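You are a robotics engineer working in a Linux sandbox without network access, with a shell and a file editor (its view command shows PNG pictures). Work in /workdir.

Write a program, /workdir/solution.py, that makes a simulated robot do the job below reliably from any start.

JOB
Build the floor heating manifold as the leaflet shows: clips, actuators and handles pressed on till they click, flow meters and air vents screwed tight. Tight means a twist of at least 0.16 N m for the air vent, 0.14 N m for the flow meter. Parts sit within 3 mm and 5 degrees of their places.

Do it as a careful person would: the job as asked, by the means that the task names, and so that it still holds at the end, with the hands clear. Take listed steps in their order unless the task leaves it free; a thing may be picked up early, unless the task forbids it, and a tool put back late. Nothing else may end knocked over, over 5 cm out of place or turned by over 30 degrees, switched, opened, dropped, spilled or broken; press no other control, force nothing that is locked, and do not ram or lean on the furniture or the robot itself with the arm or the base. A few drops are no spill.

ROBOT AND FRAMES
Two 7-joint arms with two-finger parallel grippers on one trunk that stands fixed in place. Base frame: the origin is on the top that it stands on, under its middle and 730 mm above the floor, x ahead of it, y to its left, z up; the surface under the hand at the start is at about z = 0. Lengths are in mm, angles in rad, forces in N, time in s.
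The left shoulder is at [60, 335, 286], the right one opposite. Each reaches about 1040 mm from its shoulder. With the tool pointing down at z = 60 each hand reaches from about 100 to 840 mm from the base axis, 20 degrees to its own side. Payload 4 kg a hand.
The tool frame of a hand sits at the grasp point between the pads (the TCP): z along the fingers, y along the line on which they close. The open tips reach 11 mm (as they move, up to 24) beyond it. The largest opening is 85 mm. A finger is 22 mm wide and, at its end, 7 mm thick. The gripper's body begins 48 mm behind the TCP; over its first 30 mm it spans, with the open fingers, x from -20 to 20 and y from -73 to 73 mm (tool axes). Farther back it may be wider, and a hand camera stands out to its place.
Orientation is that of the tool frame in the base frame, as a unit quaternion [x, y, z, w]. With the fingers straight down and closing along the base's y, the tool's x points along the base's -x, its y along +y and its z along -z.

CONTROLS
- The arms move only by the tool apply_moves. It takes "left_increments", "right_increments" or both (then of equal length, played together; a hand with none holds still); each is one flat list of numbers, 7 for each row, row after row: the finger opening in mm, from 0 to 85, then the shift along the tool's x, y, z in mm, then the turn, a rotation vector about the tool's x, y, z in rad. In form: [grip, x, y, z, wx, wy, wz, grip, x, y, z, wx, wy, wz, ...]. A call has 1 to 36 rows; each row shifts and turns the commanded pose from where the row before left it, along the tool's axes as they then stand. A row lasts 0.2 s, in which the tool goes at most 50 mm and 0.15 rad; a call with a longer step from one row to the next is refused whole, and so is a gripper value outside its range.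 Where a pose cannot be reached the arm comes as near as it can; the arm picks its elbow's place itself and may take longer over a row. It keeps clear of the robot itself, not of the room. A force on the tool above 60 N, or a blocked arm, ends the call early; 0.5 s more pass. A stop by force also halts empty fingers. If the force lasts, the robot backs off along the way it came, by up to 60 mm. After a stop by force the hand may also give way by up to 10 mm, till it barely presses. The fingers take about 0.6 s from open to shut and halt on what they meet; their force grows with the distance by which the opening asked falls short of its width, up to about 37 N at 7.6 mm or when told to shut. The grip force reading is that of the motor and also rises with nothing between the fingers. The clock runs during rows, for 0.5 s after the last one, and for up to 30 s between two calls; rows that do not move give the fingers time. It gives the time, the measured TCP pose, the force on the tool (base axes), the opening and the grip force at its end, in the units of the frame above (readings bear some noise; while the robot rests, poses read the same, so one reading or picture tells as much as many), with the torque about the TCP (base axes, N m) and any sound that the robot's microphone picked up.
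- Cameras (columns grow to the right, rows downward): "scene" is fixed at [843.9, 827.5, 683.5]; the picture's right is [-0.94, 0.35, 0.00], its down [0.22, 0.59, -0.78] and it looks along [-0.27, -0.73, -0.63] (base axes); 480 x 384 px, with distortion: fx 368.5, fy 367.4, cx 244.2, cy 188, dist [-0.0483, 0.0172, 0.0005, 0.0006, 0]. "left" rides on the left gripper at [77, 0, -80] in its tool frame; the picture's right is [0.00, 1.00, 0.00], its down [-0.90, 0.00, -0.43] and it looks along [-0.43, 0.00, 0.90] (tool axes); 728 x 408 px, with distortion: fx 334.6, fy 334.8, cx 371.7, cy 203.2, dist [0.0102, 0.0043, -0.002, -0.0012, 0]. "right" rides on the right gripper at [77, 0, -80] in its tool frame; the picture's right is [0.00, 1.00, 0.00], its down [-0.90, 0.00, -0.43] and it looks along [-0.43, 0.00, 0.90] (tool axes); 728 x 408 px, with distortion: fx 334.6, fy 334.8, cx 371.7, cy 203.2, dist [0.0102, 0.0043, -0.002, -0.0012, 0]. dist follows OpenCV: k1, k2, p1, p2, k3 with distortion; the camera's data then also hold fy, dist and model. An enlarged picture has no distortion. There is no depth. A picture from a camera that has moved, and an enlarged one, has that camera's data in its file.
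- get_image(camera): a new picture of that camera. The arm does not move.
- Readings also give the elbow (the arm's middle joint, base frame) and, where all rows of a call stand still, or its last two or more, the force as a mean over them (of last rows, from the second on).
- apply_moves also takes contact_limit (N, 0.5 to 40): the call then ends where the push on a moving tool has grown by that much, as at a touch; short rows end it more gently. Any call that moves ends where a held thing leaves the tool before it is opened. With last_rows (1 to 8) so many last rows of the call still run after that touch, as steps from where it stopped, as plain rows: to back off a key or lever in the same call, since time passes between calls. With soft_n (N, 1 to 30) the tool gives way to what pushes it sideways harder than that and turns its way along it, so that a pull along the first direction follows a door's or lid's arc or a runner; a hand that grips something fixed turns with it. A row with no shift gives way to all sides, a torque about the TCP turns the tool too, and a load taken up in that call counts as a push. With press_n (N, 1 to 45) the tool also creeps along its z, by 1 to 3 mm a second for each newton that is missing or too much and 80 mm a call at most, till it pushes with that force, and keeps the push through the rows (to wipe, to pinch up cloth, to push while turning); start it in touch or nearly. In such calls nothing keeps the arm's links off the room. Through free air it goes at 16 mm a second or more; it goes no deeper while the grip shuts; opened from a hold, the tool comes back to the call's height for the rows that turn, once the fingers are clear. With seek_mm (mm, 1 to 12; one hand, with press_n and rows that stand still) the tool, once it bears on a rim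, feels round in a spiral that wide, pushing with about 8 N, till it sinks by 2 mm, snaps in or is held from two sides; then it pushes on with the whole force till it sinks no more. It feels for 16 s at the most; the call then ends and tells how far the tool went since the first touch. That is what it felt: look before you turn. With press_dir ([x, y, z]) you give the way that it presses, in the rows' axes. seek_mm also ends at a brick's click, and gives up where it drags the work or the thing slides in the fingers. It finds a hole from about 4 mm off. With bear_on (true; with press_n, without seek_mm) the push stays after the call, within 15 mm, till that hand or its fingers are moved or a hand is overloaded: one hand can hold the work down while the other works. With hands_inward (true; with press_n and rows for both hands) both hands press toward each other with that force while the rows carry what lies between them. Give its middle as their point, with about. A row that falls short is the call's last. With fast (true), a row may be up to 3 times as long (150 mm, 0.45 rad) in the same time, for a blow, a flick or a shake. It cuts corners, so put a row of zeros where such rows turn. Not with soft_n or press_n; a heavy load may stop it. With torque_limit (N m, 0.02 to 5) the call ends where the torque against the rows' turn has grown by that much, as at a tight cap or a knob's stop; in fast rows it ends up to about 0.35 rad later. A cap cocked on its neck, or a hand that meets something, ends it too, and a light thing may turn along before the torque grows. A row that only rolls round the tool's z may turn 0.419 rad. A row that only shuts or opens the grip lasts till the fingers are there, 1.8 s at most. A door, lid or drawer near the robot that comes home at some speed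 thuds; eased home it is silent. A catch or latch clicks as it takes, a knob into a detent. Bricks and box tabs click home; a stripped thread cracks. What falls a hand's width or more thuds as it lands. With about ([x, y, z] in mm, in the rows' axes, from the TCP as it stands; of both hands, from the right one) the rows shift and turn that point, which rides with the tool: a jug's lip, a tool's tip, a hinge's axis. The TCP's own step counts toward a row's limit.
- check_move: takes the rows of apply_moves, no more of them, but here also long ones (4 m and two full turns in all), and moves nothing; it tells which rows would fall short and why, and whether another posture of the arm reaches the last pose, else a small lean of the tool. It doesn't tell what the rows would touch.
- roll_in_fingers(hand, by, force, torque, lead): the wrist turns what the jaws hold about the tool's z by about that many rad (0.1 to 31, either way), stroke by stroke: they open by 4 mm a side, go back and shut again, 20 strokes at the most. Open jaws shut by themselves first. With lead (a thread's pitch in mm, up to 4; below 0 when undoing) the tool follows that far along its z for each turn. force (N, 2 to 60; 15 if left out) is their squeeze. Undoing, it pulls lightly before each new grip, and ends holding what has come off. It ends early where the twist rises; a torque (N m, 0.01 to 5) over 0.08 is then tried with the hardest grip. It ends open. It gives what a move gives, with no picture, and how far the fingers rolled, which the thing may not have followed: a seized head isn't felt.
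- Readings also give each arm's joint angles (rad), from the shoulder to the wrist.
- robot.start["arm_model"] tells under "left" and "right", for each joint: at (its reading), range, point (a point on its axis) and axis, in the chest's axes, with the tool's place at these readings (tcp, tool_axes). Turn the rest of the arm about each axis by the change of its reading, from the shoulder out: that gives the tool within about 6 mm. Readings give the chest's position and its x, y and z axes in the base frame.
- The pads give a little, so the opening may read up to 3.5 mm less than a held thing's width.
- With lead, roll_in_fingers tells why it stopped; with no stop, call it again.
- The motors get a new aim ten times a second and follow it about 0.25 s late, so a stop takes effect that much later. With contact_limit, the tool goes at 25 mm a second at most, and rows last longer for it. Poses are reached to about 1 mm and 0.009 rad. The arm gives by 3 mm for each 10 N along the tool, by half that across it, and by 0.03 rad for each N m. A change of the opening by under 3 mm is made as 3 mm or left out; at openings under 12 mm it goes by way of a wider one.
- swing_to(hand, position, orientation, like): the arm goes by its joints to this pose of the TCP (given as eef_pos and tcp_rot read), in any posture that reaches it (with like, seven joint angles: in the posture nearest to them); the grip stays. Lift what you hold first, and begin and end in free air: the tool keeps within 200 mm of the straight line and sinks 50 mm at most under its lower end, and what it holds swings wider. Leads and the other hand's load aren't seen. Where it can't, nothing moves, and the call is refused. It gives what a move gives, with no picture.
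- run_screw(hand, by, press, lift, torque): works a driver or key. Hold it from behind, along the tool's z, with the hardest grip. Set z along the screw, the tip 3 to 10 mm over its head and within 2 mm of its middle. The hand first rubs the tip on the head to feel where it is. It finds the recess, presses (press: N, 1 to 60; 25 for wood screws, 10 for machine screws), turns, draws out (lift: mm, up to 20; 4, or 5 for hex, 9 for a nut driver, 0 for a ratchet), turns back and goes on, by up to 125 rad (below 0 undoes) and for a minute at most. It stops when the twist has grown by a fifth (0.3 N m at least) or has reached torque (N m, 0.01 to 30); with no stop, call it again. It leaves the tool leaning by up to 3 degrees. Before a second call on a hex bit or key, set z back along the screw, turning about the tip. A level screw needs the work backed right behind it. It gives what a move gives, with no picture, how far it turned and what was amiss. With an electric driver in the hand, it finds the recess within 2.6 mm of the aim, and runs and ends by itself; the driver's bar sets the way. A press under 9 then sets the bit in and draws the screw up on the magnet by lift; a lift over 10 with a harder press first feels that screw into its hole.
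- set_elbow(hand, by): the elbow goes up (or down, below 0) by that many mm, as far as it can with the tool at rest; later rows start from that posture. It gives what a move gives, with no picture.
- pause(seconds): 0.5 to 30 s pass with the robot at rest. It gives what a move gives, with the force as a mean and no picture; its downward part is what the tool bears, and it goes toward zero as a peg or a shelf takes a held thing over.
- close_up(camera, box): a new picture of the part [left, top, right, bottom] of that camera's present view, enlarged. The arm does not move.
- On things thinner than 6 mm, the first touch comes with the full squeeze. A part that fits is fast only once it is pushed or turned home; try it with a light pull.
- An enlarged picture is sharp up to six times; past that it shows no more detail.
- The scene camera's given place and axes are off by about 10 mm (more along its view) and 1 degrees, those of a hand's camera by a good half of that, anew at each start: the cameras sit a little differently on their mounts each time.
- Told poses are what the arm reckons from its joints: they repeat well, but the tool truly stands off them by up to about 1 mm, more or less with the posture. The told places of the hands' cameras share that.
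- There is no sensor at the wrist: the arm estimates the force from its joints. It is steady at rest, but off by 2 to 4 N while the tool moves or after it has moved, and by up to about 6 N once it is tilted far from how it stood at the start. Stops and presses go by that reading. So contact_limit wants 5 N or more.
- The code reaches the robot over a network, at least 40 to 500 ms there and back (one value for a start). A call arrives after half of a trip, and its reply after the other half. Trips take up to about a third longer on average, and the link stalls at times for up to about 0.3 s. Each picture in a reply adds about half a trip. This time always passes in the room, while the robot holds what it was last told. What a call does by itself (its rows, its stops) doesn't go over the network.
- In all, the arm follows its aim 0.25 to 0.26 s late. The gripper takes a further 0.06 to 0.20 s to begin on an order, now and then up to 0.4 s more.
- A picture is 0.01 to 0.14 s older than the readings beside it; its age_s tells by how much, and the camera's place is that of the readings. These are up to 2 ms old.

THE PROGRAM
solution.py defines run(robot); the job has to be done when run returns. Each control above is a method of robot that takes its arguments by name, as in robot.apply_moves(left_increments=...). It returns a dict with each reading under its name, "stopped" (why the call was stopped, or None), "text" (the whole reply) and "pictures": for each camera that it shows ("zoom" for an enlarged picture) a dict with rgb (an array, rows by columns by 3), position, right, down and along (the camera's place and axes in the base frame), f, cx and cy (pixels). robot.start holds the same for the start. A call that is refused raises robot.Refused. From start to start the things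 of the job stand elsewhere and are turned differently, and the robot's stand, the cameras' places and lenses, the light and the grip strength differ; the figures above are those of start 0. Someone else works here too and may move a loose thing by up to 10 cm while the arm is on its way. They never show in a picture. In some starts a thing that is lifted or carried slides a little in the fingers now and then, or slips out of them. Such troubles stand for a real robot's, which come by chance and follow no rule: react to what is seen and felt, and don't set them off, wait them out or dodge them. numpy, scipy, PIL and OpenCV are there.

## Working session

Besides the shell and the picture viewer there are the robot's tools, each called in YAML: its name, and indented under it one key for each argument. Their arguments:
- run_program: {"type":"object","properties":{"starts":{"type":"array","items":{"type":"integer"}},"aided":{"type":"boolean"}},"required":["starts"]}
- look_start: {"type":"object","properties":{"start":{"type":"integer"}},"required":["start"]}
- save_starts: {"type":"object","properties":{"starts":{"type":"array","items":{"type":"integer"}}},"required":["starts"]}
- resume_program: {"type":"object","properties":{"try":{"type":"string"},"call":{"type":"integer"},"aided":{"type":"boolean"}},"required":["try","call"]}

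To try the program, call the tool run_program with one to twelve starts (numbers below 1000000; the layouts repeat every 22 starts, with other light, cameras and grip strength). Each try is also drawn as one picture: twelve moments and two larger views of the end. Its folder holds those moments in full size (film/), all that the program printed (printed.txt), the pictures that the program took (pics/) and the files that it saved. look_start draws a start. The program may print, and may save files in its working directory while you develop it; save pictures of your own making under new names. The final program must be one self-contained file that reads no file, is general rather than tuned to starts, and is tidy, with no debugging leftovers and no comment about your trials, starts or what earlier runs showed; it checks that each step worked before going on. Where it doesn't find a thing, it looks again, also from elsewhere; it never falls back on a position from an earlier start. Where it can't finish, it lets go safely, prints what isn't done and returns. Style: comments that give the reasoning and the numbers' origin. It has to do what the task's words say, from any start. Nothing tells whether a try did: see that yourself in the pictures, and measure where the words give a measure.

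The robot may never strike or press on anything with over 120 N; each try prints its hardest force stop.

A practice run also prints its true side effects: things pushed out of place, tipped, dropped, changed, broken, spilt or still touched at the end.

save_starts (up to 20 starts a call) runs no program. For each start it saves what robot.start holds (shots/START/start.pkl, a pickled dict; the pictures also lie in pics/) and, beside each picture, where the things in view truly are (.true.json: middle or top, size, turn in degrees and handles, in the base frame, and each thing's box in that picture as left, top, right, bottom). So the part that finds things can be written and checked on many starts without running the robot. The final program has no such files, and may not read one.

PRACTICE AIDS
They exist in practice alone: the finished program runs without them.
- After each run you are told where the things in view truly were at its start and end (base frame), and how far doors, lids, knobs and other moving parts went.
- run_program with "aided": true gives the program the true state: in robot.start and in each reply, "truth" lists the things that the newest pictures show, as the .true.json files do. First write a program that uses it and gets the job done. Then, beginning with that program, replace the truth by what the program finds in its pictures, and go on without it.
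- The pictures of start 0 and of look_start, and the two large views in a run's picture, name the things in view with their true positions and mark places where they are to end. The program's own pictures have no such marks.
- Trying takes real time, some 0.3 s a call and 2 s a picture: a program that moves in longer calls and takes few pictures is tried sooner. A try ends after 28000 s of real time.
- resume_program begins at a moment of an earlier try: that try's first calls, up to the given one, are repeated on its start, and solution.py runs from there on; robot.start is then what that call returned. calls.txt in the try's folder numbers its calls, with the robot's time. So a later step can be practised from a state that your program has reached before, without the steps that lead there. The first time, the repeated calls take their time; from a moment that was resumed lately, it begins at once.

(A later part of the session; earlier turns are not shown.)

run_program:
  starts: [72,65,35,36,37,38,39,40,41,42]

```text
start 72: the program ran to its end; ended at 1480 s after 481 calls; force stops 0; side effects: none; picture: runs/036_start72/film.png
truly, at the start (base frame, mm): flow bar middle [511.0, -29.0, 52.0], turned 45.0 degrees; dial thermometer middle [795.0, 170.0, 36.0], turned 45.0 degrees; return bar middle [558.0, -76.0, 52.0], turned 45.0 degrees; dial thermometer middle [746.0, 121.0, 36.0], turned 45.0 degrees; saddle clip middle [388.0, -233.0, 24.0], turned 65.0 degrees; saddle clip middle [205.0, -343.0, 17.0], turned -128.0 degrees; saddle clip middle [294.0, -246.0, 24.0], turned 78.0 degrees; saddle clip middle [227.0, -293.0, 29.0], turned 45.0 degrees; flow meter middle [685.0, 186.0, 26.0], turned 150.0 degrees; flow meter middle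 [913.0, 229.0, 11.0], turned 162.0 degrees; flow meter middle [710.0, -10.0, 11.0], turned -38.0 degrees; flow meter middle [805.0, 255.0, 26.0], turned 84.0 degrees; air vent middle [626.0, 161.0, 30.0], turned 150.0 degrees; air vent middle [743.0, 308.0, 30.0], turned 81.0 degrees; loop actuator middle [278.0, -150.0, 34.0], turned -155.0 degrees; loop actuator middle [172.0, -237.0, 34.0], turned 160.0 degrees
truly, at the end (base frame, mm): flow bar middle [386.0, 95.0, 63.0], turned 45.0 degrees; dial thermometer middle [796.0, 170.0, 36.0], turned 45.0 degrees; return bar middle [455.0, 27.0, 63.0], turned 45.0 degrees; dial thermometer middle [746.0, 121.0, 36.0], turned 45.0 degrees; saddle clip middle [328.0, 37.0, 69.0], turned -135.0 degrees; saddle clip middle [552.0, 125.0, 69.0], turned -135.0 degrees; saddle clip middle [396.0, -31.0, 69.0], turned 44.0 degrees; saddle clip middle [484.0, 193.0, 69.0], turned 44.0 degrees; flow meter middle [424.0, 132.0, 109.0], turned 59.0 degrees; flow meter middle [913.0, 229.0, 11.0], turned 162.0 degrees; flow meter middle [459.0, 167.0, 109.0], turned -38.0 degrees; flow meter middle [803.0, 256.0, 26.0], turned 141.0 degrees; air vent middle [638.0, 364.0, 30.0], turned 138.0 degrees; air vent middle [743.0, 308.0, 30.0], turned 81.0 degrees; loop actuator middle [278.0, -150.0, 34.0], turned -155.0 degrees; loop actuator middle [172.0, -237.0, 34.0], turned 160.0 degrees
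survey: done
clearing: done
flow bar: done
return bar: done
clip at -110 mm on the flow bar: done
clip at 110 mm on the flow bar: done
clip at -110 mm on the return bar: done
clip at 110 mm on the return bar: done
flow meter at 75 mm on the flow bar: there is no way to take the flow meter
flow meter at 75 mm on the flow bar: done
flow meter at 25 mm on the flow bar: done
flow meter at -25 mm on the flow bar: there is no way to take the flow meter
flow meter at -25 mm on the flow bar: there is no way to take the flow meter
flow meter at -25 mm on the flow bar: there is no way to take the flow meter
flow meter at -25 mm on the flow bar: there is no way to take the flow meter
flow meter at -25 mm on the flow bar: there is no way to take the flow meter
flow meter at -25 mm on the flow bar: there is no way to take the flow meter
flow meter at -25 mm on the flow bar: there is no way to take the flow meter
flow meter at -25 mm on the flow bar: there is no way to take the flow meter
flow meter at -25 mm on the flow bar: there is no way to take the flow meter
flow meter at -25 mm on the flow bar: there is no way to take the flow meter
flow meter at -25 mm on the flow bar: there is no way to take the flow meter
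flow meter at -25 mm on the flow bar: there is no way to take the flow meter
flow meter at -25 mm on the flow bar: gave up
Not done: flow meter at -25 mm on the flow bar; flow meter at -75 mm on the flow bar; air vent at 145 mm on the flow bar; air vent at 145 mm on the return bar; actuator at 75 mm on the return bar; actuator at 25 mm on the return bar; actuator at -25 mm on the return bar; actuator at -75 mm on the return bar; red handle at -193 mm on the flow bar; blue handle at -193 mm on the return bar; red thermometer at -143 mm on the flow bar; blue thermometer at -143 mm on the return bar

start 65: the program ran to its end; ended at 2641 s after 858 calls; force stops 0; side effects: none; picture: runs/036_start65/film.png
truly, at the start (base frame, mm): flow bar middle [511.0, -29.0, 52.0], turned 45.0 degrees; dial thermometer middle [795.0, 170.0, 36.0], turned 45.0 degrees; return bar middle [558.0, -76.0, 52.0], turned 45.0 degrees; dial thermometer middle [746.0, 121.0, 36.0], turned 45.0 degrees; saddle clip middle [416.0, -299.0, 14.0], turned -45.0 degrees; saddle clip middle [149.0, -342.0, 9.0], turned -137.0 degrees; saddle clip middle [290.0, -423.0, 14.0], turned -64.0 degrees; saddle clip middle [290.0, -239.0, 24.0], turned 102.0 degrees; flow meter middle [521.0, 257.0, 26.0], turned -20.0 degrees; flow meter middle [646.0, 268.0, 26.0], turned -139.0 degrees; flow meter middle [636.0, 213.0, 26.0], turned 51.0 degrees; flow meter middle [608.0, 336.0, 26.0], turned -90.0 degrees; air vent middle [558.0, 290.0, 30.0], turned -98.0 degrees; air vent middle [731.0, 338.0, 30.0], turned -134.0 degrees; loop actuator middle [289.0, -110.0, 34.0], turned 180.0 degrees; loop actuator middle [200.0, -203.0, 40.0], turned 45.0 degrees
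truly, at the end (base frame, mm): flow bar middle [386.0, 95.0, 63.0], turned 45.0 degrees; dial thermometer middle [305.0, 15.0, 96.0], turned -127.0 degrees; return bar middle [455.0, 28.0, 63.0], turned 45.0 degrees; dial thermometer middle [374.0, -54.0, 96.0], turned -126.0 degrees; saddle clip middle [552.0, 125.0, 69.0], turned -134.0 degrees; saddle clip middle [484.0, 193.0, 69.0], turned 45.0 degrees; saddle clip middle [396.0, -30.0, 69.0], turned -135.0 degrees; saddle clip middle [328.0, 38.0, 69.0], turned -135.0 degrees; flow meter middle [459.0, 168.0, 109.0], turned 42.0 degrees; flow meter middle [424.0, 132.0, 109.0], turned -54.0 degrees; flow meter middle [388.0, 97.0, 109.0], turned 115.0 degrees; flow meter middle [353.0, 62.0, 109.0], turned 80.0 degrees; air vent middle [577.0, 151.0, 106.0], turned -144.0 degrees; air vent middle [509.0, 217.0, 106.0], turned 96.0 degrees; loop actuator middle [528.0, 101.0, 106.0], turned -92.0 degrees; loop actuator middle [457.0, 30.0, 106.0], turned 58.0 degrees
survey: done
clearing: done
flow bar: done
return bar: a move was stopped: stopped in row 29 (left hand): the force on the tool changed by as much as was asked; the commanded pose now lies on the row's line, as far along as the tool got
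return bar: done
clip at -110 mm on the flow bar: done
clip at 110 mm on the flow bar: done
clip at -110 mm on the return bar: done
clip at 110 mm on the return bar: done
flow meter at 75 mm on the flow bar: done
flow meter at 25 mm on the flow bar: done
flow meter at -25 mm on the flow bar: done
flow meter at -75 mm on the flow bar: done
air vent at 145 mm on the flow bar: done
air vent at 145 mm on the return bar: done
actuator at 75 mm on the return bar: the actuator slipped out of the fingers
actuator at 75 mm on the return bar: done
actuator at 25 mm on the return bar: done
actuator at -25 mm on the return bar: done
actuator at -75 mm on the return bar: done
red handle at -193 mm on the flow bar: done
blue handle at -193 mm on the return bar: done
red thermometer at -143 mm on the flow bar: done
blue thermometer at -143 mm on the return bar: done
The manifold is built.

start 35: the program ran to its end; ended at 2518 s after 868 calls; force stops 0; side effects: none; picture: runs/036_start35/film.png
truly, at the start (base frame, mm): flow bar middle [582.0, -60.0, 52.0], turned 90.0 degrees; dial thermometer middle [642.0, 283.0, 36.0], turned 90.0 degrees; return bar middle [648.0, -60.0, 52.0], turned 90.0 degrees; dial thermometer middle [642.0, 213.0, 36.0], turned 90.0 degrees; saddle clip middle [568.0, -297.0, 29.0], turned 90.0 degrees; saddle clip middle [570.0, -421.0, 24.0], turned 63.0 degrees; saddle clip middle [677.0, -336.0, 24.0], turned -160.0 degrees; saddle clip middle [559.0, -493.0, 19.0], turned -72.0 degrees; flow meter middle [397.0, 177.0, 26.0], turned -135.0 degrees; flow meter middle [388.0, 230.0, 26.0], turned 12.0 degrees; flow meter middle [422.0, 434.0, 11.0], turned -90.0 degrees; flow meter middle [428.0, 319.0, 26.0],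 turned 127.0 degrees; air vent middle [556.0, 160.0, 30.0], turned 168.0 degrees; air vent middle [615.0, 337.0, 30.0], turned -36.0 degrees; loop actuator middle [449.0, -251.0, 34.0], turned 149.0 degrees; loop actuator middle [511.0, -432.0, 34.0], turned -36.0 degrees
truly, at the end (base frame, mm): flow bar middle [407.0, -58.0, 63.0], turned 90.0 degrees; dial thermometer middle [407.0, -175.0, 96.0], turned 97.0 degrees; return bar middle [502.0, -58.0, 63.0], turned 90.0 degrees; dial thermometer middle [503.0, -174.0, 96.0], turned 83.0 degrees; saddle clip middle [406.0, -141.0, 69.0], turned 90.0 degrees; saddle clip middle [406.0, 79.0, 69.0], turned -90.0 degrees; saddle clip middle [502.0, -141.0, 69.0], turned -90.0 degrees; saddle clip middle [502.0, 79.0, 69.0], turned -90.0 degrees; flow meter middle [406.0, -6.0, 109.0], turned 73.0 degrees; flow meter middle [406.0, -56.0, 109.0], turned 36.0 degrees; flow meter middle [406.0, 44.0, 109.0], turned 35.0 degrees; flow meter middle [407.0, -106.0, 109.0], turned 171.0 degrees; air vent middle [502.0, 114.0, 106.0], turned 63.0 degrees; air vent middle [406.0, 114.0, 106.0], turned 66.0 degrees; loop actuator middle [502.0, -56.0, 106.0], turned 84.0 degrees; loop actuator middle [502.0, -6.0, 106.0], turned -154.0 degrees
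survey: done
clearing: done
flow bar: done
return bar: done
clip at -110 mm on the flow bar: done
clip at 110 mm on the flow bar: done
clip at -110 mm on the return bar: done
clip at 110 mm on the return bar: done
flow meter at 75 mm on the flow bar: done
flow meter at 25 mm on the flow bar: done
flow meter at -25 mm on the flow bar: done
flow meter at -75 mm on the flow bar: the flow meter slipped out of the fingers
flow meter at -75 mm on the flow bar: done
air vent at 145 mm on the flow bar: done
air vent at 145 mm on the return bar: done
actuator at 75 mm on the return bar: done
actuator at 25 mm on the return bar: done
actuator at -25 mm on the return bar: done
actuator at -75 mm on the return bar: the actuator slipped out of the fingers
actuator at -75 mm on the return bar: done
red handle at -193 mm on the flow bar: done
blue handle at -193 mm on the return bar: done
red thermometer at -143 mm on the flow bar: done
blue thermometer at -143 mm on the return bar: done
The manifold is built.

start 36: the program ran to its end; ended at 2347 s after 805 calls; force stops 0; side effects: none; picture: runs/036_start36/film.png
truly, at the start (base frame, mm): flow bar middle [582.0, 40.0, 52.0], turned 90.0 degrees; dial thermometer middle [642.0, 383.0, 36.0], turned 90.0 degrees; return bar middle [648.0, 40.0, 52.0], turned 90.0 degrees; dial thermometer middle [642.0, 313.0, 36.0], turned 90.0 degrees; saddle clip middle [642.0, -395.0, 18.0], turned -75.0 degrees; saddle clip middle [568.0, -247.0, 29.0], turned 90.0 degrees; saddle clip middle [552.0, -317.0, 24.0], turned -142.0 degrees; saddle clip middle [556.0, -395.0, 18.0], turned -83.0 degrees; flow meter middle [508.0, 299.0, 26.0], turned 177.0 degrees; flow meter middle [588.0, 395.0, 26.0],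 turned 98.0 degrees; flow meter middle [444.0, 314.0, 26.0], turned 140.0 degrees; flow meter middle [392.0, 360.0, 26.0], turned -155.0 degrees; air vent middle [590.0, 303.0, 30.0], turned -173.0 degrees; air vent middle [505.0, 458.0, 30.0], turned -77.0 degrees; loop actuator middle [273.0, -229.0, 19.0], turned -6.0 degrees; loop actuator middle [489.0, -196.0, 34.0], turned -86.0 degrees
truly, at the end (base frame, mm): flow bar middle [406.0, 42.0, 63.0], turned 90.0 degrees; dial thermometer middle [406.0, -74.0, 96.0], turned 88.0 degrees; return bar middle [502.0, 42.0, 63.0], turned 90.0 degrees; dial thermometer middle [502.0, -74.0, 96.0], turned 91.0 degrees; saddle clip middle [502.0, 178.0, 69.0], turned -90.0 degrees; saddle clip middle [406.0, -42.0, 69.0], turned 90.0 degrees; saddle clip middle [406.0, 178.0, 69.0], turned -90.0 degrees; saddle clip middle [502.0, -42.0, 69.0], turned -90.0 degrees; flow meter middle [406.0, 144.0, 109.0], turned 9.0 degrees; flow meter middle [406.0, 44.0, 109.0], turned 167.0 degrees; flow meter middle [406.0, 94.0, 109.0], turned 64.0 degrees; flow meter middle [406.0, -6.0, 109.0], turned 96.0 degrees; air vent middle [502.0, 214.0, 106.0], turned 106.0 degrees; air vent middle [406.0, 214.0, 106.0], turned 107.0 degrees; loop actuator middle [503.0, -6.0, 106.0], turned 48.0 degrees; loop actuator middle [502.0, 44.0, 106.0], turned -81.0 degrees
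survey: done
clearing: done
flow bar: done
return bar: done
clip at -110 mm on the flow bar: done
clip at 110 mm on the flow bar: done
clip at -110 mm on the return bar: done
clip at 110 mm on the return bar: done
flow meter at 75 mm on the flow bar: done
flow meter at 25 mm on the flow bar: done
flow meter at -25 mm on the flow bar: done
flow meter at -75 mm on the flow bar: done
air vent at 145 mm on the flow bar: done
air vent at 145 mm on the return bar: done
actuator at 75 mm on the return bar: done
actuator at 25 mm on the return bar: done
actuator at -25 mm on the return bar: done
actuator at -75 mm on the return bar: done
red handle at -193 mm on the flow bar: done
blue handle at -193 mm on the return bar: the blue handle does not find its seat
blue handle at -193 mm on the return bar: done
red thermometer at -143 mm on the flow bar: done
blue thermometer at -143 mm on the return bar: done
The manifold is built.

start 37: the program ran to its end; ended at 2841 s after 852 calls; force stops 0; side effects: none; picture: runs/036_start37/film.png
truly, at the start (base frame, mm): flow bar middle [582.0, -60.0, 52.0], turned 90.0 degrees; dial thermometer middle [642.0, 283.0, 36.0], turned 90.0 degrees; return bar middle [648.0, -60.0, 52.0], turned 90.0 degrees; dial thermometer middle [642.0, 213.0, 36.0], turned 90.0 degrees; saddle clip middle [576.0, -349.0, 24.0], turned 51.0 degrees; saddle clip middle [682.0, -462.0, 24.0], turned -29.0 degrees; saddle clip middle [667.0, -404.0, 24.0], turned -26.0 degrees; saddle clip middle [530.0, -433.0, 24.0], turned 79.0 degrees; flow meter middle [427.0, 410.0, 11.0], turned -58.0 degrees; flow meter middle [376.0, 337.0, 26.0], turned -78.0 degrees; flow meter middle [562.0, 187.0, 26.0], turned -145.0 degrees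; flow meter middle [461.0, 390.0, 11.0], turned -21.0 degrees; air vent middle [462.0, 182.0, 30.0], turned -139.0 degrees; air vent middle [655.0, 346.0, 30.0], turned 164.0 degrees; loop actuator middle [491.0, -384.0, 34.0], turned -69.0 degrees; loop actuator middle [391.0, -602.0, 19.0], turned -92.0 degrees
truly, at the end (base frame, mm): flow bar middle [407.0, -58.0, 63.0], turned 90.0 degrees; dial thermometer middle [407.0, -174.0, 96.0], turned 88.0 degrees; return bar middle [503.0, -59.0, 63.0], turned 90.0 degrees; dial thermometer middle [503.0, -175.0, 96.0], turned 85.0 degrees; saddle clip middle [407.0, -141.0, 69.0], turned -90.0 degrees; saddle clip middle [407.0, 79.0, 69.0], turned -90.0 degrees; saddle clip middle [503.0, 78.0, 69.0], turned -90.0 degrees; saddle clip middle [503.0, -142.0, 69.0], turned -90.0 degrees; flow meter middle [406.0, 44.0, 109.0], turned 136.0 degrees; flow meter middle [407.0, -56.0, 109.0], turned 139.0 degrees; flow meter middle [407.0, -106.0, 109.0], turned 55.0 degrees; flow meter middle [407.0, -6.0, 109.0], turned -4.0 degrees; air vent middle [502.0, 114.0, 106.0], turned 104.0 degrees; air vent middle [406.0, 114.0, 106.0], turned 65.0 degrees; loop actuator middle [502.0, 44.0, 106.0], turned -65.0 degrees; loop actuator middle [503.0, -56.0, 106.0], turned -59.0 degrees
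survey: done
clearing: done
flow bar: done
return bar: done
clip at -110 mm on the flow bar: done
clip at 110 mm on the flow bar: done
clip at -110 mm on the return bar: done
clip at 110 mm on the return bar: done
flow meter at 75 mm on the flow bar: done
flow meter at 25 mm on the flow bar: done
flow meter at -25 mm on the flow bar: done
flow meter at -75 mm on the flow bar: done
air vent at 145 mm on the flow bar: done
air vent at 145 mm on the return bar: done
actuator at 75 mm on the return bar: done
actuator at 25 mm on the return bar: done
actuator at -25 mm on the return bar: done
actuator at -75 mm on the return bar: done
red handle at -193 mm on the flow bar: done
blue handle at -193 mm on the return bar: done
red thermometer at -143 mm on the flow bar: done
blue thermometer at -143 mm on the return bar: done
The manifold is built.

start 38: the program ran to its end; ended at 2256 s after 785 calls; force stops 0; side effects: none; picture: runs/036_start38/film.png
truly, at the start (base frame, mm): flow bar middle [532.0, -10.0, 52.0], turned 90.0 degrees; dial thermometer middle [592.0, 333.0, 36.0], turned 90.0 degrees; return bar middle [598.0, -10.0, 52.0], turned 90.0 degrees; dial thermometer middle [592.0, 263.0, 36.0], turned 90.0 degrees; saddle clip middle [518.0, -247.0, 29.0], turned 90.0 degrees; saddle clip middle [518.0, -297.0, 29.0], turned 90.0 degrees; saddle clip middle [546.0, -387.0, 24.0], turned -35.0 degrees; saddle clip middle [478.0, -409.0, 24.0], turned -111.0 degrees; flow meter middle [336.0, 233.0, 26.0], turned -115.0 degrees; flow meter middle [436.0, 402.0, 26.0], turned 114.0 degrees; flow meter middle [318.0, 446.0, 11.0], turned 98.0 degrees; flow meter middle [591.0, 386.0, 26.0], turned 156.0 degrees; air vent middle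 [512.0, 240.0, 30.0], turned 147.0 degrees; air vent middle [491.0, 357.0, 30.0], turned 57.0 degrees; loop actuator middle [360.0, -211.0, 34.0], turned -171.0 degrees; loop actuator middle [380.0, -284.0, 34.0], turned -110.0 degrees
truly, at the end (base frame, mm): flow bar middle [356.0, -9.0, 63.0], turned 90.0 degrees; dial thermometer middle [357.0, -125.0, 96.0], turned 101.0 degrees; return bar middle [452.0, -9.0, 63.0], turned 90.0 degrees; dial thermometer middle [453.0, -124.0, 96.0], turned 90.0 degrees; saddle clip middle [356.0, -92.0, 69.0], turned 91.0 degrees; saddle clip middle [356.0, 128.0, 69.0], turned 90.0 degrees; saddle clip middle [452.0, 128.0, 69.0], turned -90.0 degrees; saddle clip middle [452.0, -92.0, 69.0], turned -90.0 degrees; flow meter middle [356.0, -7.0, 109.0], turned -20.0 degrees; flow meter middle [357.0, -57.0, 109.0], turned -50.0 degrees; flow meter middle [356.0, 93.0, 109.0], turned 24.0 degrees; flow meter middle [356.0, 43.0, 109.0], turned -71.0 degrees; air vent middle [452.0, 164.0, 106.0], turned 96.0 degrees; air vent middle [356.0, 163.0, 106.0], turned 53.0 degrees; loop actuator middle [452.0, 44.0, 106.0], turned 115.0 degrees; loop actuator middle [452.0, -6.0, 106.0], turned -37.0 degrees
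survey: done
clearing: done
flow bar: done
return bar: done
clip at -110 mm on the flow bar: done
clip at 110 mm on the flow bar: done
clip at -110 mm on the return bar: done
clip at 110 mm on the return bar: done
flow meter at 75 mm on the flow bar: done
flow meter at 25 mm on the flow bar: done
flow meter at -25 mm on the flow bar: done
flow meter at -75 mm on the flow bar: done
air vent at 145 mm on the flow bar: done
air vent at 145 mm on the return bar: done
actuator at 75 mm on the return bar: done
actuator at 25 mm on the return bar: done
actuator at -25 mm on the return bar: done
actuator at -75 mm on the return bar: done
red handle at -193 mm on the flow bar: done
blue handle at -193 mm on the return bar: done
red thermometer at -143 mm on the flow bar: done
blue thermometer at -143 mm on the return bar: done
The manifold is built.

start 39: the program ran to its end; ended at 2553 s after 891 calls; force stops 0; side effects: none; picture: runs/036_start39/film.png
truly, at the start (base frame, mm): flow bar middle [582.0, -10.0, 52.0], turned 90.0 degrees; dial thermometer middle [642.0, 333.0, 36.0], turned 90.0 degrees; return bar middle [648.0, -10.0, 52.0], turned 90.0 degrees; dial thermometer middle [642.0, 263.0, 36.0], turned 90.0 degrees; saddle clip middle [568.0, -247.0, 29.0], turned 90.0 degrees; saddle clip middle [546.0, -302.0, 24.0], turned -177.0 degrees; saddle clip middle [536.0, -447.0, 18.0], turned -77.0 degrees; saddle clip middle [567.0, -360.0, 24.0], turned 75.0 degrees; flow meter middle [368.0, 222.0, 26.0], turned 57.0 degrees; flow meter middle [398.0, 313.0, 26.0], turned -13.0 degrees; flow meter middle [468.0, 254.0, 26.0], turned -174.0 degrees; flow meter middle [416.0, 368.0, 26.0], turned -172.0 degrees; air vent middle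 [569.0, 229.0, 30.0], turned 38.0 degrees; air vent middle [528.0, 408.0, 30.0], turned -27.0 degrees; loop actuator middle [463.0, -242.0, 34.0], turned -76.0 degrees; loop actuator middle [438.0, -427.0, 34.0], turned 20.0 degrees
truly, at the end (base frame, mm): flow bar middle [406.0, -9.0, 63.0], turned 90.0 degrees; dial thermometer middle [407.0, -125.0, 96.0], turned 94.0 degrees; return bar middle [502.0, -9.0, 63.0], turned 90.0 degrees; dial thermometer middle [502.0, -125.0, 96.0], turned 97.0 degrees; saddle clip middle [407.0, -92.0, 69.0], turned 90.0 degrees; saddle clip middle [407.0, 128.0, 69.0], turned -90.0 degrees; saddle clip middle [503.0, -92.0, 69.0], turned -90.0 degrees; saddle clip middle [503.0, 128.0, 69.0], turned -90.0 degrees; flow meter middle [406.0, 93.0, 109.0], turned 120.0 degrees; flow meter middle [406.0, -7.0, 109.0], turned 49.0 degrees; flow meter middle [406.0, -57.0, 109.0], turned 19.0 degrees; flow meter middle [406.0, 43.0, 109.0], turned 106.0 degrees; air vent middle [502.0, 163.0, 106.0], turned 123.0 degrees; air vent middle [406.0, 163.0, 106.0], turned -89.0 degrees; loop actuator middle [502.0, 93.0, 106.0], turned -53.0 degrees; loop actuator middle [502.0, -57.0, 106.0], turned 100.0 degrees
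survey: done
clearing: done
flow bar: done
return bar: done
clip at -110 mm on the flow bar: done
clip at 110 mm on the flow bar: the clip slipped out of the fingers
clip at 110 mm on the flow bar: done
clip at -110 mm on the return bar: done
clip at 110 mm on the return bar: done
flow meter at 75 mm on the flow bar: done
flow meter at 25 mm on the flow bar: done
flow meter at -25 mm on the flow bar: done
flow meter at -75 mm on the flow bar: the flow meter slipped out of the fingers
flow meter at -75 mm on the flow bar: done
air vent at 145 mm on the flow bar: the air vent slipped out of the fingers
air vent at 145 mm on the flow bar: the air vent slipped out of the fingers
air vent at 145 mm on the flow bar: done
air vent at 145 mm on the return bar: done
actuator at 75 mm on the return bar: done
actuator at 25 mm on the return bar: done
actuator at -25 mm on the return bar: done
actuator at -75 mm on the return bar: done
red handle at -193 mm on the flow bar: done
blue handle at -193 mm on the return bar: done
red thermometer at -143 mm on the flow bar: done
blue thermometer at -143 mm on the return bar: done
The manifold is built.

start 40: the program ran to its end; ended at 2953 s after 918 calls; force stops 0; side effects: none; picture: runs/036_start40/film.png
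truly, at the start (base frame, mm): flow bar middle [582.0, -60.0, 52.0], turned 90.0 degrees; dial thermometer middle [642.0, 283.0, 36.0], turned 90.0 degrees; return bar middle [648.0, -60.0, 52.0], turned 90.0 degrees; dial thermometer middle [642.0, 213.0, 36.0], turned 90.0 degrees; saddle clip middle [580.0, -300.0, 24.0], turned 26.0 degrees; saddle clip middle [531.0, -343.0, 24.0], turned 2.0 degrees; saddle clip middle [586.0, -393.0, 24.0], turned -53.0 degrees; saddle clip middle [638.0, -343.0, 24.0], turned -11.0 degrees; flow meter middle [551.0, 202.0, 26.0], turned 63.0 degrees; flow meter middle [485.0, 431.0, 11.0], turned -49.0 degrees; flow meter middle [536.0, 139.0, 26.0], turned -100.0 degrees; flow meter middle [587.0, 306.0, 26.0], turned -129.0 degrees; air vent middle [456.0, 151.0, 30.0], turned -27.0 degrees; air vent middle [502.0, 264.0, 30.0], turned -62.0 degrees; loop actuator middle [463.0, -519.0, 19.0], turned -72.0 degrees; loop actuator middle [409.0, -250.0, 34.0], turned -159.0 degrees
truly, at the end (base frame, mm): flow bar middle [406.0, -58.0, 63.0], turned 90.0 degrees; dial thermometer middle [407.0, -174.0, 96.0], turned 92.0 degrees; return bar middle [502.0, -59.0, 63.0], turned 90.0 degrees; dial thermometer middle [503.0, -175.0, 96.0], turned 98.0 degrees; saddle clip middle [502.0, -141.0, 69.0], turned -90.0 degrees; saddle clip middle [406.0, 79.0, 69.0], turned -90.0 degrees; saddle clip middle [406.0, -141.0, 69.0], turned -90.0 degrees; saddle clip middle [502.0, 79.0, 69.0], turned -90.0 degrees; flow meter middle [406.0, -106.0, 109.0], turned -56.0 degrees; flow meter middle [406.0, -56.0, 109.0], turned -12.0 degrees; flow meter middle [406.0, 44.0, 109.0], turned -74.0 degrees; flow meter middle [406.0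, -6.0, 109.0], turned 104.0 degrees; air vent middle [406.0, 114.0, 106.0], turned 48.0 degrees; air vent middle [502.0, 113.0, 106.0], turned -101.0 degrees; loop actuator middle [502.0, -107.0, 106.0], turned 29.0 degrees; loop actuator middle [502.0, 43.0, 106.0], turned -154.0 degrees
survey: done
clearing: done
flow bar: the flow bar slipped out of the fingers
flow bar: the flow bar lies off its place
flow bar: done
return bar: done
clip at -110 mm on the flow bar: done
clip at 110 mm on the flow bar: done
clip at -110 mm on the return bar: done
clip at 110 mm on the return bar: done
flow meter at 75 mm on the flow bar: done
flow meter at 25 mm on the flow bar: done
flow meter at -25 mm on the flow bar: the flow meter does not find its seat
flow meter at -25 mm on the flow bar: done
flow meter at -75 mm on the flow bar: done
air vent at 145 mm on the flow bar: done
air vent at 145 mm on the return bar: the air vent slipped out of the fingers
air vent at 145 mm on the return bar: done
actuator at 75 mm on the return bar: done
actuator at 25 mm on the return bar: done
actuator at -25 mm on the return bar: something is in the way of the actuator
actuator at -25 mm on the return bar: done
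actuator at -75 mm on the return bar: done
red handle at -193 mm on the flow bar: done
blue handle at -193 mm on the return bar: done
red thermometer at -143 mm on the flow bar: done
blue thermometer at -143 mm on the return bar: done
The manifold is built.

start 41: the program ran to its end; ended at 573 s after 228 calls; force stops 0; side effects: none; picture: runs/036_start41/film.png
truly, at the start (base frame, mm): flow bar middle [582.0, 40.0, 52.0], turned 90.0 degrees; dial thermometer middle [642.0, 383.0, 36.0], turned 90.0 degrees; return bar middle [648.0, 40.0, 52.0], turned 90.0 degrees; dial thermometer middle [642.0, 313.0, 36.0], turned 90.0 degrees; saddle clip middle [688.0, -225.0, 21.0], turned 21.0 degrees; saddle clip middle [585.0, -200.0, 24.0], turned 75.0 degrees; saddle clip middle [684.0, -394.0, 18.0], turned -90.0 degrees; saddle clip middle [568.0, -347.0, 29.0], turned 90.0 degrees; flow meter middle [531.0, 260.0, 26.0], turned -123.0 degrees; flow meter middle [555.0, 490.0, 11.0], turned 104.0 degrees; flow meter middle [438.0, 291.0, 26.0], turned 148.0 degrees; flow meter middle [435.0, 348.0, 26.0], turned 67.0 degrees; air vent middle [404.0, 478.0, 21.0], turned 91.0 degrees; air vent middle [409.0, 412.0, 30.0], turned -4.0 degrees; loop actuator middle [485.0, -222.0, 40.0], turned 90.0 degrees; loop actuator middle [506.0, -318.0, 34.0], turned 93.0 degrees
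truly, at the end (base frame, mm): flow bar middle [501.0, 41.0, 70.0], turned 90.0 degrees; dial thermometer middle [642.0, 383.0, 36.0], turned 90.0 degrees; return bar middle [648.0, 40.0, 52.0], turned 90.0 degrees; dial thermometer middle [642.0, 313.0, 36.0], turned 90.0 degrees; saddle clip middle [688.0, -225.0, 21.0], turned 21.0 degrees; saddle clip middle [585.0, -200.0, 24.0], turned 78.0 degrees; saddle clip middle [684.0, -394.0, 18.0], turned -90.0 degrees; saddle clip middle [568.0, -347.0, 29.0], turned 90.0 degrees; flow meter middle [535.0, 329.0, 26.0], turned -66.0 degrees; flow meter middle [555.0, 490.0, 11.0], turned 104.0 degrees; flow meter middle [438.0, 291.0, 26.0], turned 148.0 degrees; flow meter middle [435.0, 348.0, 26.0], turned 67.0 degrees; air vent middle [402.0, 478.0, 21.0], turned 105.0 degrees; air vent middle [409.0, 412.0, 30.0], turned -4.0 degrees; loop actuator middle [485.0, -222.0, 40.0], turned 90.0 degrees; loop actuator middle [506.0, -318.0, 34.0], turned 93.0 degrees
survey: done
clearing: done
flow bar: the flow bar has shifted in the fingers
flow bar: the flow bar is not where it was
flow bar: the flow bar is not where it was
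flow bar: the flow bar is not where it was
flow bar: the flow bar is not where it was
flow bar: the flow bar is not where it was
flow bar: the flow bar is not where it was
flow bar: the flow bar is not where it was
flow bar: the flow bar is not where it was
flow bar: the flow bar is not where it was
flow bar: the flow bar is not where it was
flow bar: the flow bar is not where it was
flow bar: gave up
Not done: flow bar; return bar; clip at -110 mm on the flow bar; clip at 110 mm on the flow bar; clip at -110 mm on the return bar; clip at 110 mm on the return bar; flow meter at 75 mm on the flow bar; flow meter at 25 mm on the flow bar; flow meter at -25 mm on the flow bar; flow meter at -75 mm on the flow bar; air vent at 145 mm on the flow bar; air vent at 145 mm on the return bar; actuator at 75 mm on the return bar; actuator at 25 mm on the return bar; actuator at -25 mm on the return bar; actuator at -75 mm on the return bar; red handle at -193 mm on the flow bar; blue handle at -193 mm on the return bar; red thermometer at -143 mm on the flow bar; blue thermometer at -143 mm on the return bar

start 42: the program ran to its end; ended at 2313 s after 794 calls; force stops 0; side effects: none; picture: runs/036_start42/film.png
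truly, at the start (base frame, mm): flow bar middle [582.0, 40.0, 52.0], turned 90.0 degrees; dial thermometer middle [642.0, 383.0, 36.0], turned 90.0 degrees; return bar middle [648.0, 40.0, 52.0], turned 90.0 degrees; dial thermometer middle [642.0, 313.0, 36.0], turned 90.0 degrees; saddle clip middle [586.0, -300.0, 24.0], turned 88.0 degrees; saddle clip middle [568.0, -247.0, 29.0], turned 90.0 degrees; saddle clip middle [523.0, -384.0, 17.0], turned -36.0 degrees; saddle clip middle [603.0, -375.0, 21.0], turned -27.0 degrees; flow meter middle [452.0, 272.0, 26.0], turned 66.0 degrees; flow meter middle [525.0, 436.0, 26.0], turned 165.0 degrees; flow meter middle [317.0, 305.0, 11.0], turned 35.0 degrees; flow meter middle [395.0, 455.0, 26.0], turned 113.0 degrees; air vent middle [550.0, 305.0, 30.0], turned -36.0 degrees; air vent middle [566.0, 368.0, 30.0], turned -128.0 degrees; loop actuator middle [440.0, -145.0, 34.0], turned -135.0 degrees; loop actuator middle [485.0, -302.0, 40.0], turned 90.0 degrees
truly, at the end (base frame, mm): flow bar middle [406.0, 41.0, 63.0], turned 90.0 degrees; dial thermometer middle [406.0, -74.0, 96.0], turned 82.0 degrees; return bar middle [503.0, 42.0, 63.0], turned 90.0 degrees; dial thermometer middle [503.0, -74.0, 96.0], turned 90.0 degrees; saddle clip middle [407.0, 178.0, 69.0], turned -90.0 degrees; saddle clip middle [406.0, -42.0, 69.0], turned 90.0 degrees; saddle clip middle [503.0, 178.0, 69.0], turned -91.0 degrees; saddle clip middle [502.0, -42.0, 69.0], turned -90.0 degrees; flow meter middle [406.0, 144.0, 109.0], turned 161.0 degrees; flow meter middle [406.0, 94.0, 109.0], turned 140.0 degrees; flow meter middle [406.0, -6.0, 109.0], turned -57.0 degrees; flow meter middle [406.0, 44.0, 109.0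], turned 111.0 degrees; air vent middle [406.0, 214.0, 106.0], turned 113.0 degrees; air vent middle [502.0, 214.0, 106.0], turned 79.0 degrees; loop actuator middle [502.0, 144.0, 106.0], turned -82.0 degrees; loop actuator middle [502.0, 94.0, 106.0], turned 99.0 degrees
survey: done
clearing: done
flow bar: done
return bar: done
clip at -110 mm on the flow bar: done
clip at 110 mm on the flow bar: done
clip at -110 mm on the return bar: done
clip at 110 mm on the return bar: done
flow meter at 75 mm on the flow bar: done
flow meter at 25 mm on the flow bar: done
flow meter at -25 mm on the flow bar: done
flow meter at -75 mm on the flow bar: done
air vent at 145 mm on the flow bar: done
air vent at 145 mm on the return bar: done
actuator at 75 mm on the return bar: done
actuator at 25 mm on the return bar: done
actuator at -25 mm on the return bar: done
actuator at -75 mm on the return bar: the actuator slipped out of the fingers
actuator at -75 mm on the return bar: done
red handle at -193 mm on the flow bar: done
blue handle at -193 mm on the return bar: the blue handle slipped out of the fingers
blue handle at -193 mm on the return bar: done
red thermometer at -143 mm on the flow bar: done
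blue thermometer at -143 mm on the return bar: done
The manifold is built.
```

```bash
cd /workdir; ls; wc -l dev/*.py solution.py
```

```text
build.py
ctx.sh
dev
lg.sh
mounts.sh
old
pics
runs
shots
show.py
solution.py
start0
t17.sh
t3.sh
tool_mont.py
v
    18 dev/00_head.py
   144 dev/10_geom.py
   177 dev/20_parts.py
   368 dev/30_vision.py
   243 dev/35_find.py
    80 dev/40_room.py
   366 dev/45_arm.py
   267 dev/50_plan.py
   593 dev/60_job.py
   124 dev/90_dev.py
    51 dev/ba.py
    57 dev/ba2.py
    85 dev/base0.py
    10 dev/c1.py
    13 dev/c2.py
    12 dev/d1.py
    26 dev/d2.py
    23 dev/d3.py
    23 dev/d4.py
    82 dev/dimfit.py
     6 dev/e1.py
    22 dev/e2.py
    34 dev/e3.py
     3 dev/e4.py
    19 dev/e5.py
    21 dev/e6.py
     6 dev/e7.py
     5 dev/ed.py
    21 dev/orth.py
    20 dev/st1.py
    39 dev/t0.py
    11 dev/t1.py
    12 dev/t10.py
    13 dev/t11.py
    15 dev/t12.py
    23 dev/t13.py
     6 dev/t14.py
    16 dev/t15.py
    18 dev/t16.py
    51 dev/t17.py
     8 dev/t18.py
    18 dev/t19.py
     5 dev/t2.py
    29 dev/t20.py
    12 dev/t21.py
     9 dev/t22.py
    13 dev/t23.py
    10 dev/t24.py
    20 dev/t25.py
    12 dev/t26.py
    16 dev/t27.py
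    13 dev/t28.py
    20 dev/t29.py
    21 dev/t3.py
    17 dev/t30.py
     7 dev/t31.py
    19 dev/t32.py
    11 dev/t33.py
    34 dev/t34.py
    16 dev/t35.py
    16 dev/t36.py
     6 dev/t37.py
    24 dev/t38.py
    24 dev/t39.py
    11 dev/t4.py
    36 dev/t5.py
    17 dev/t6.py
     8 dev/t6b.py
    10 dev/t7.py
    11 dev/t8.py
    29 dev/t9.py
    53 dev/v0.py
    33 dev/x0.py
    25 dev/x1.py
  2271 solution.py
  6007 total
```

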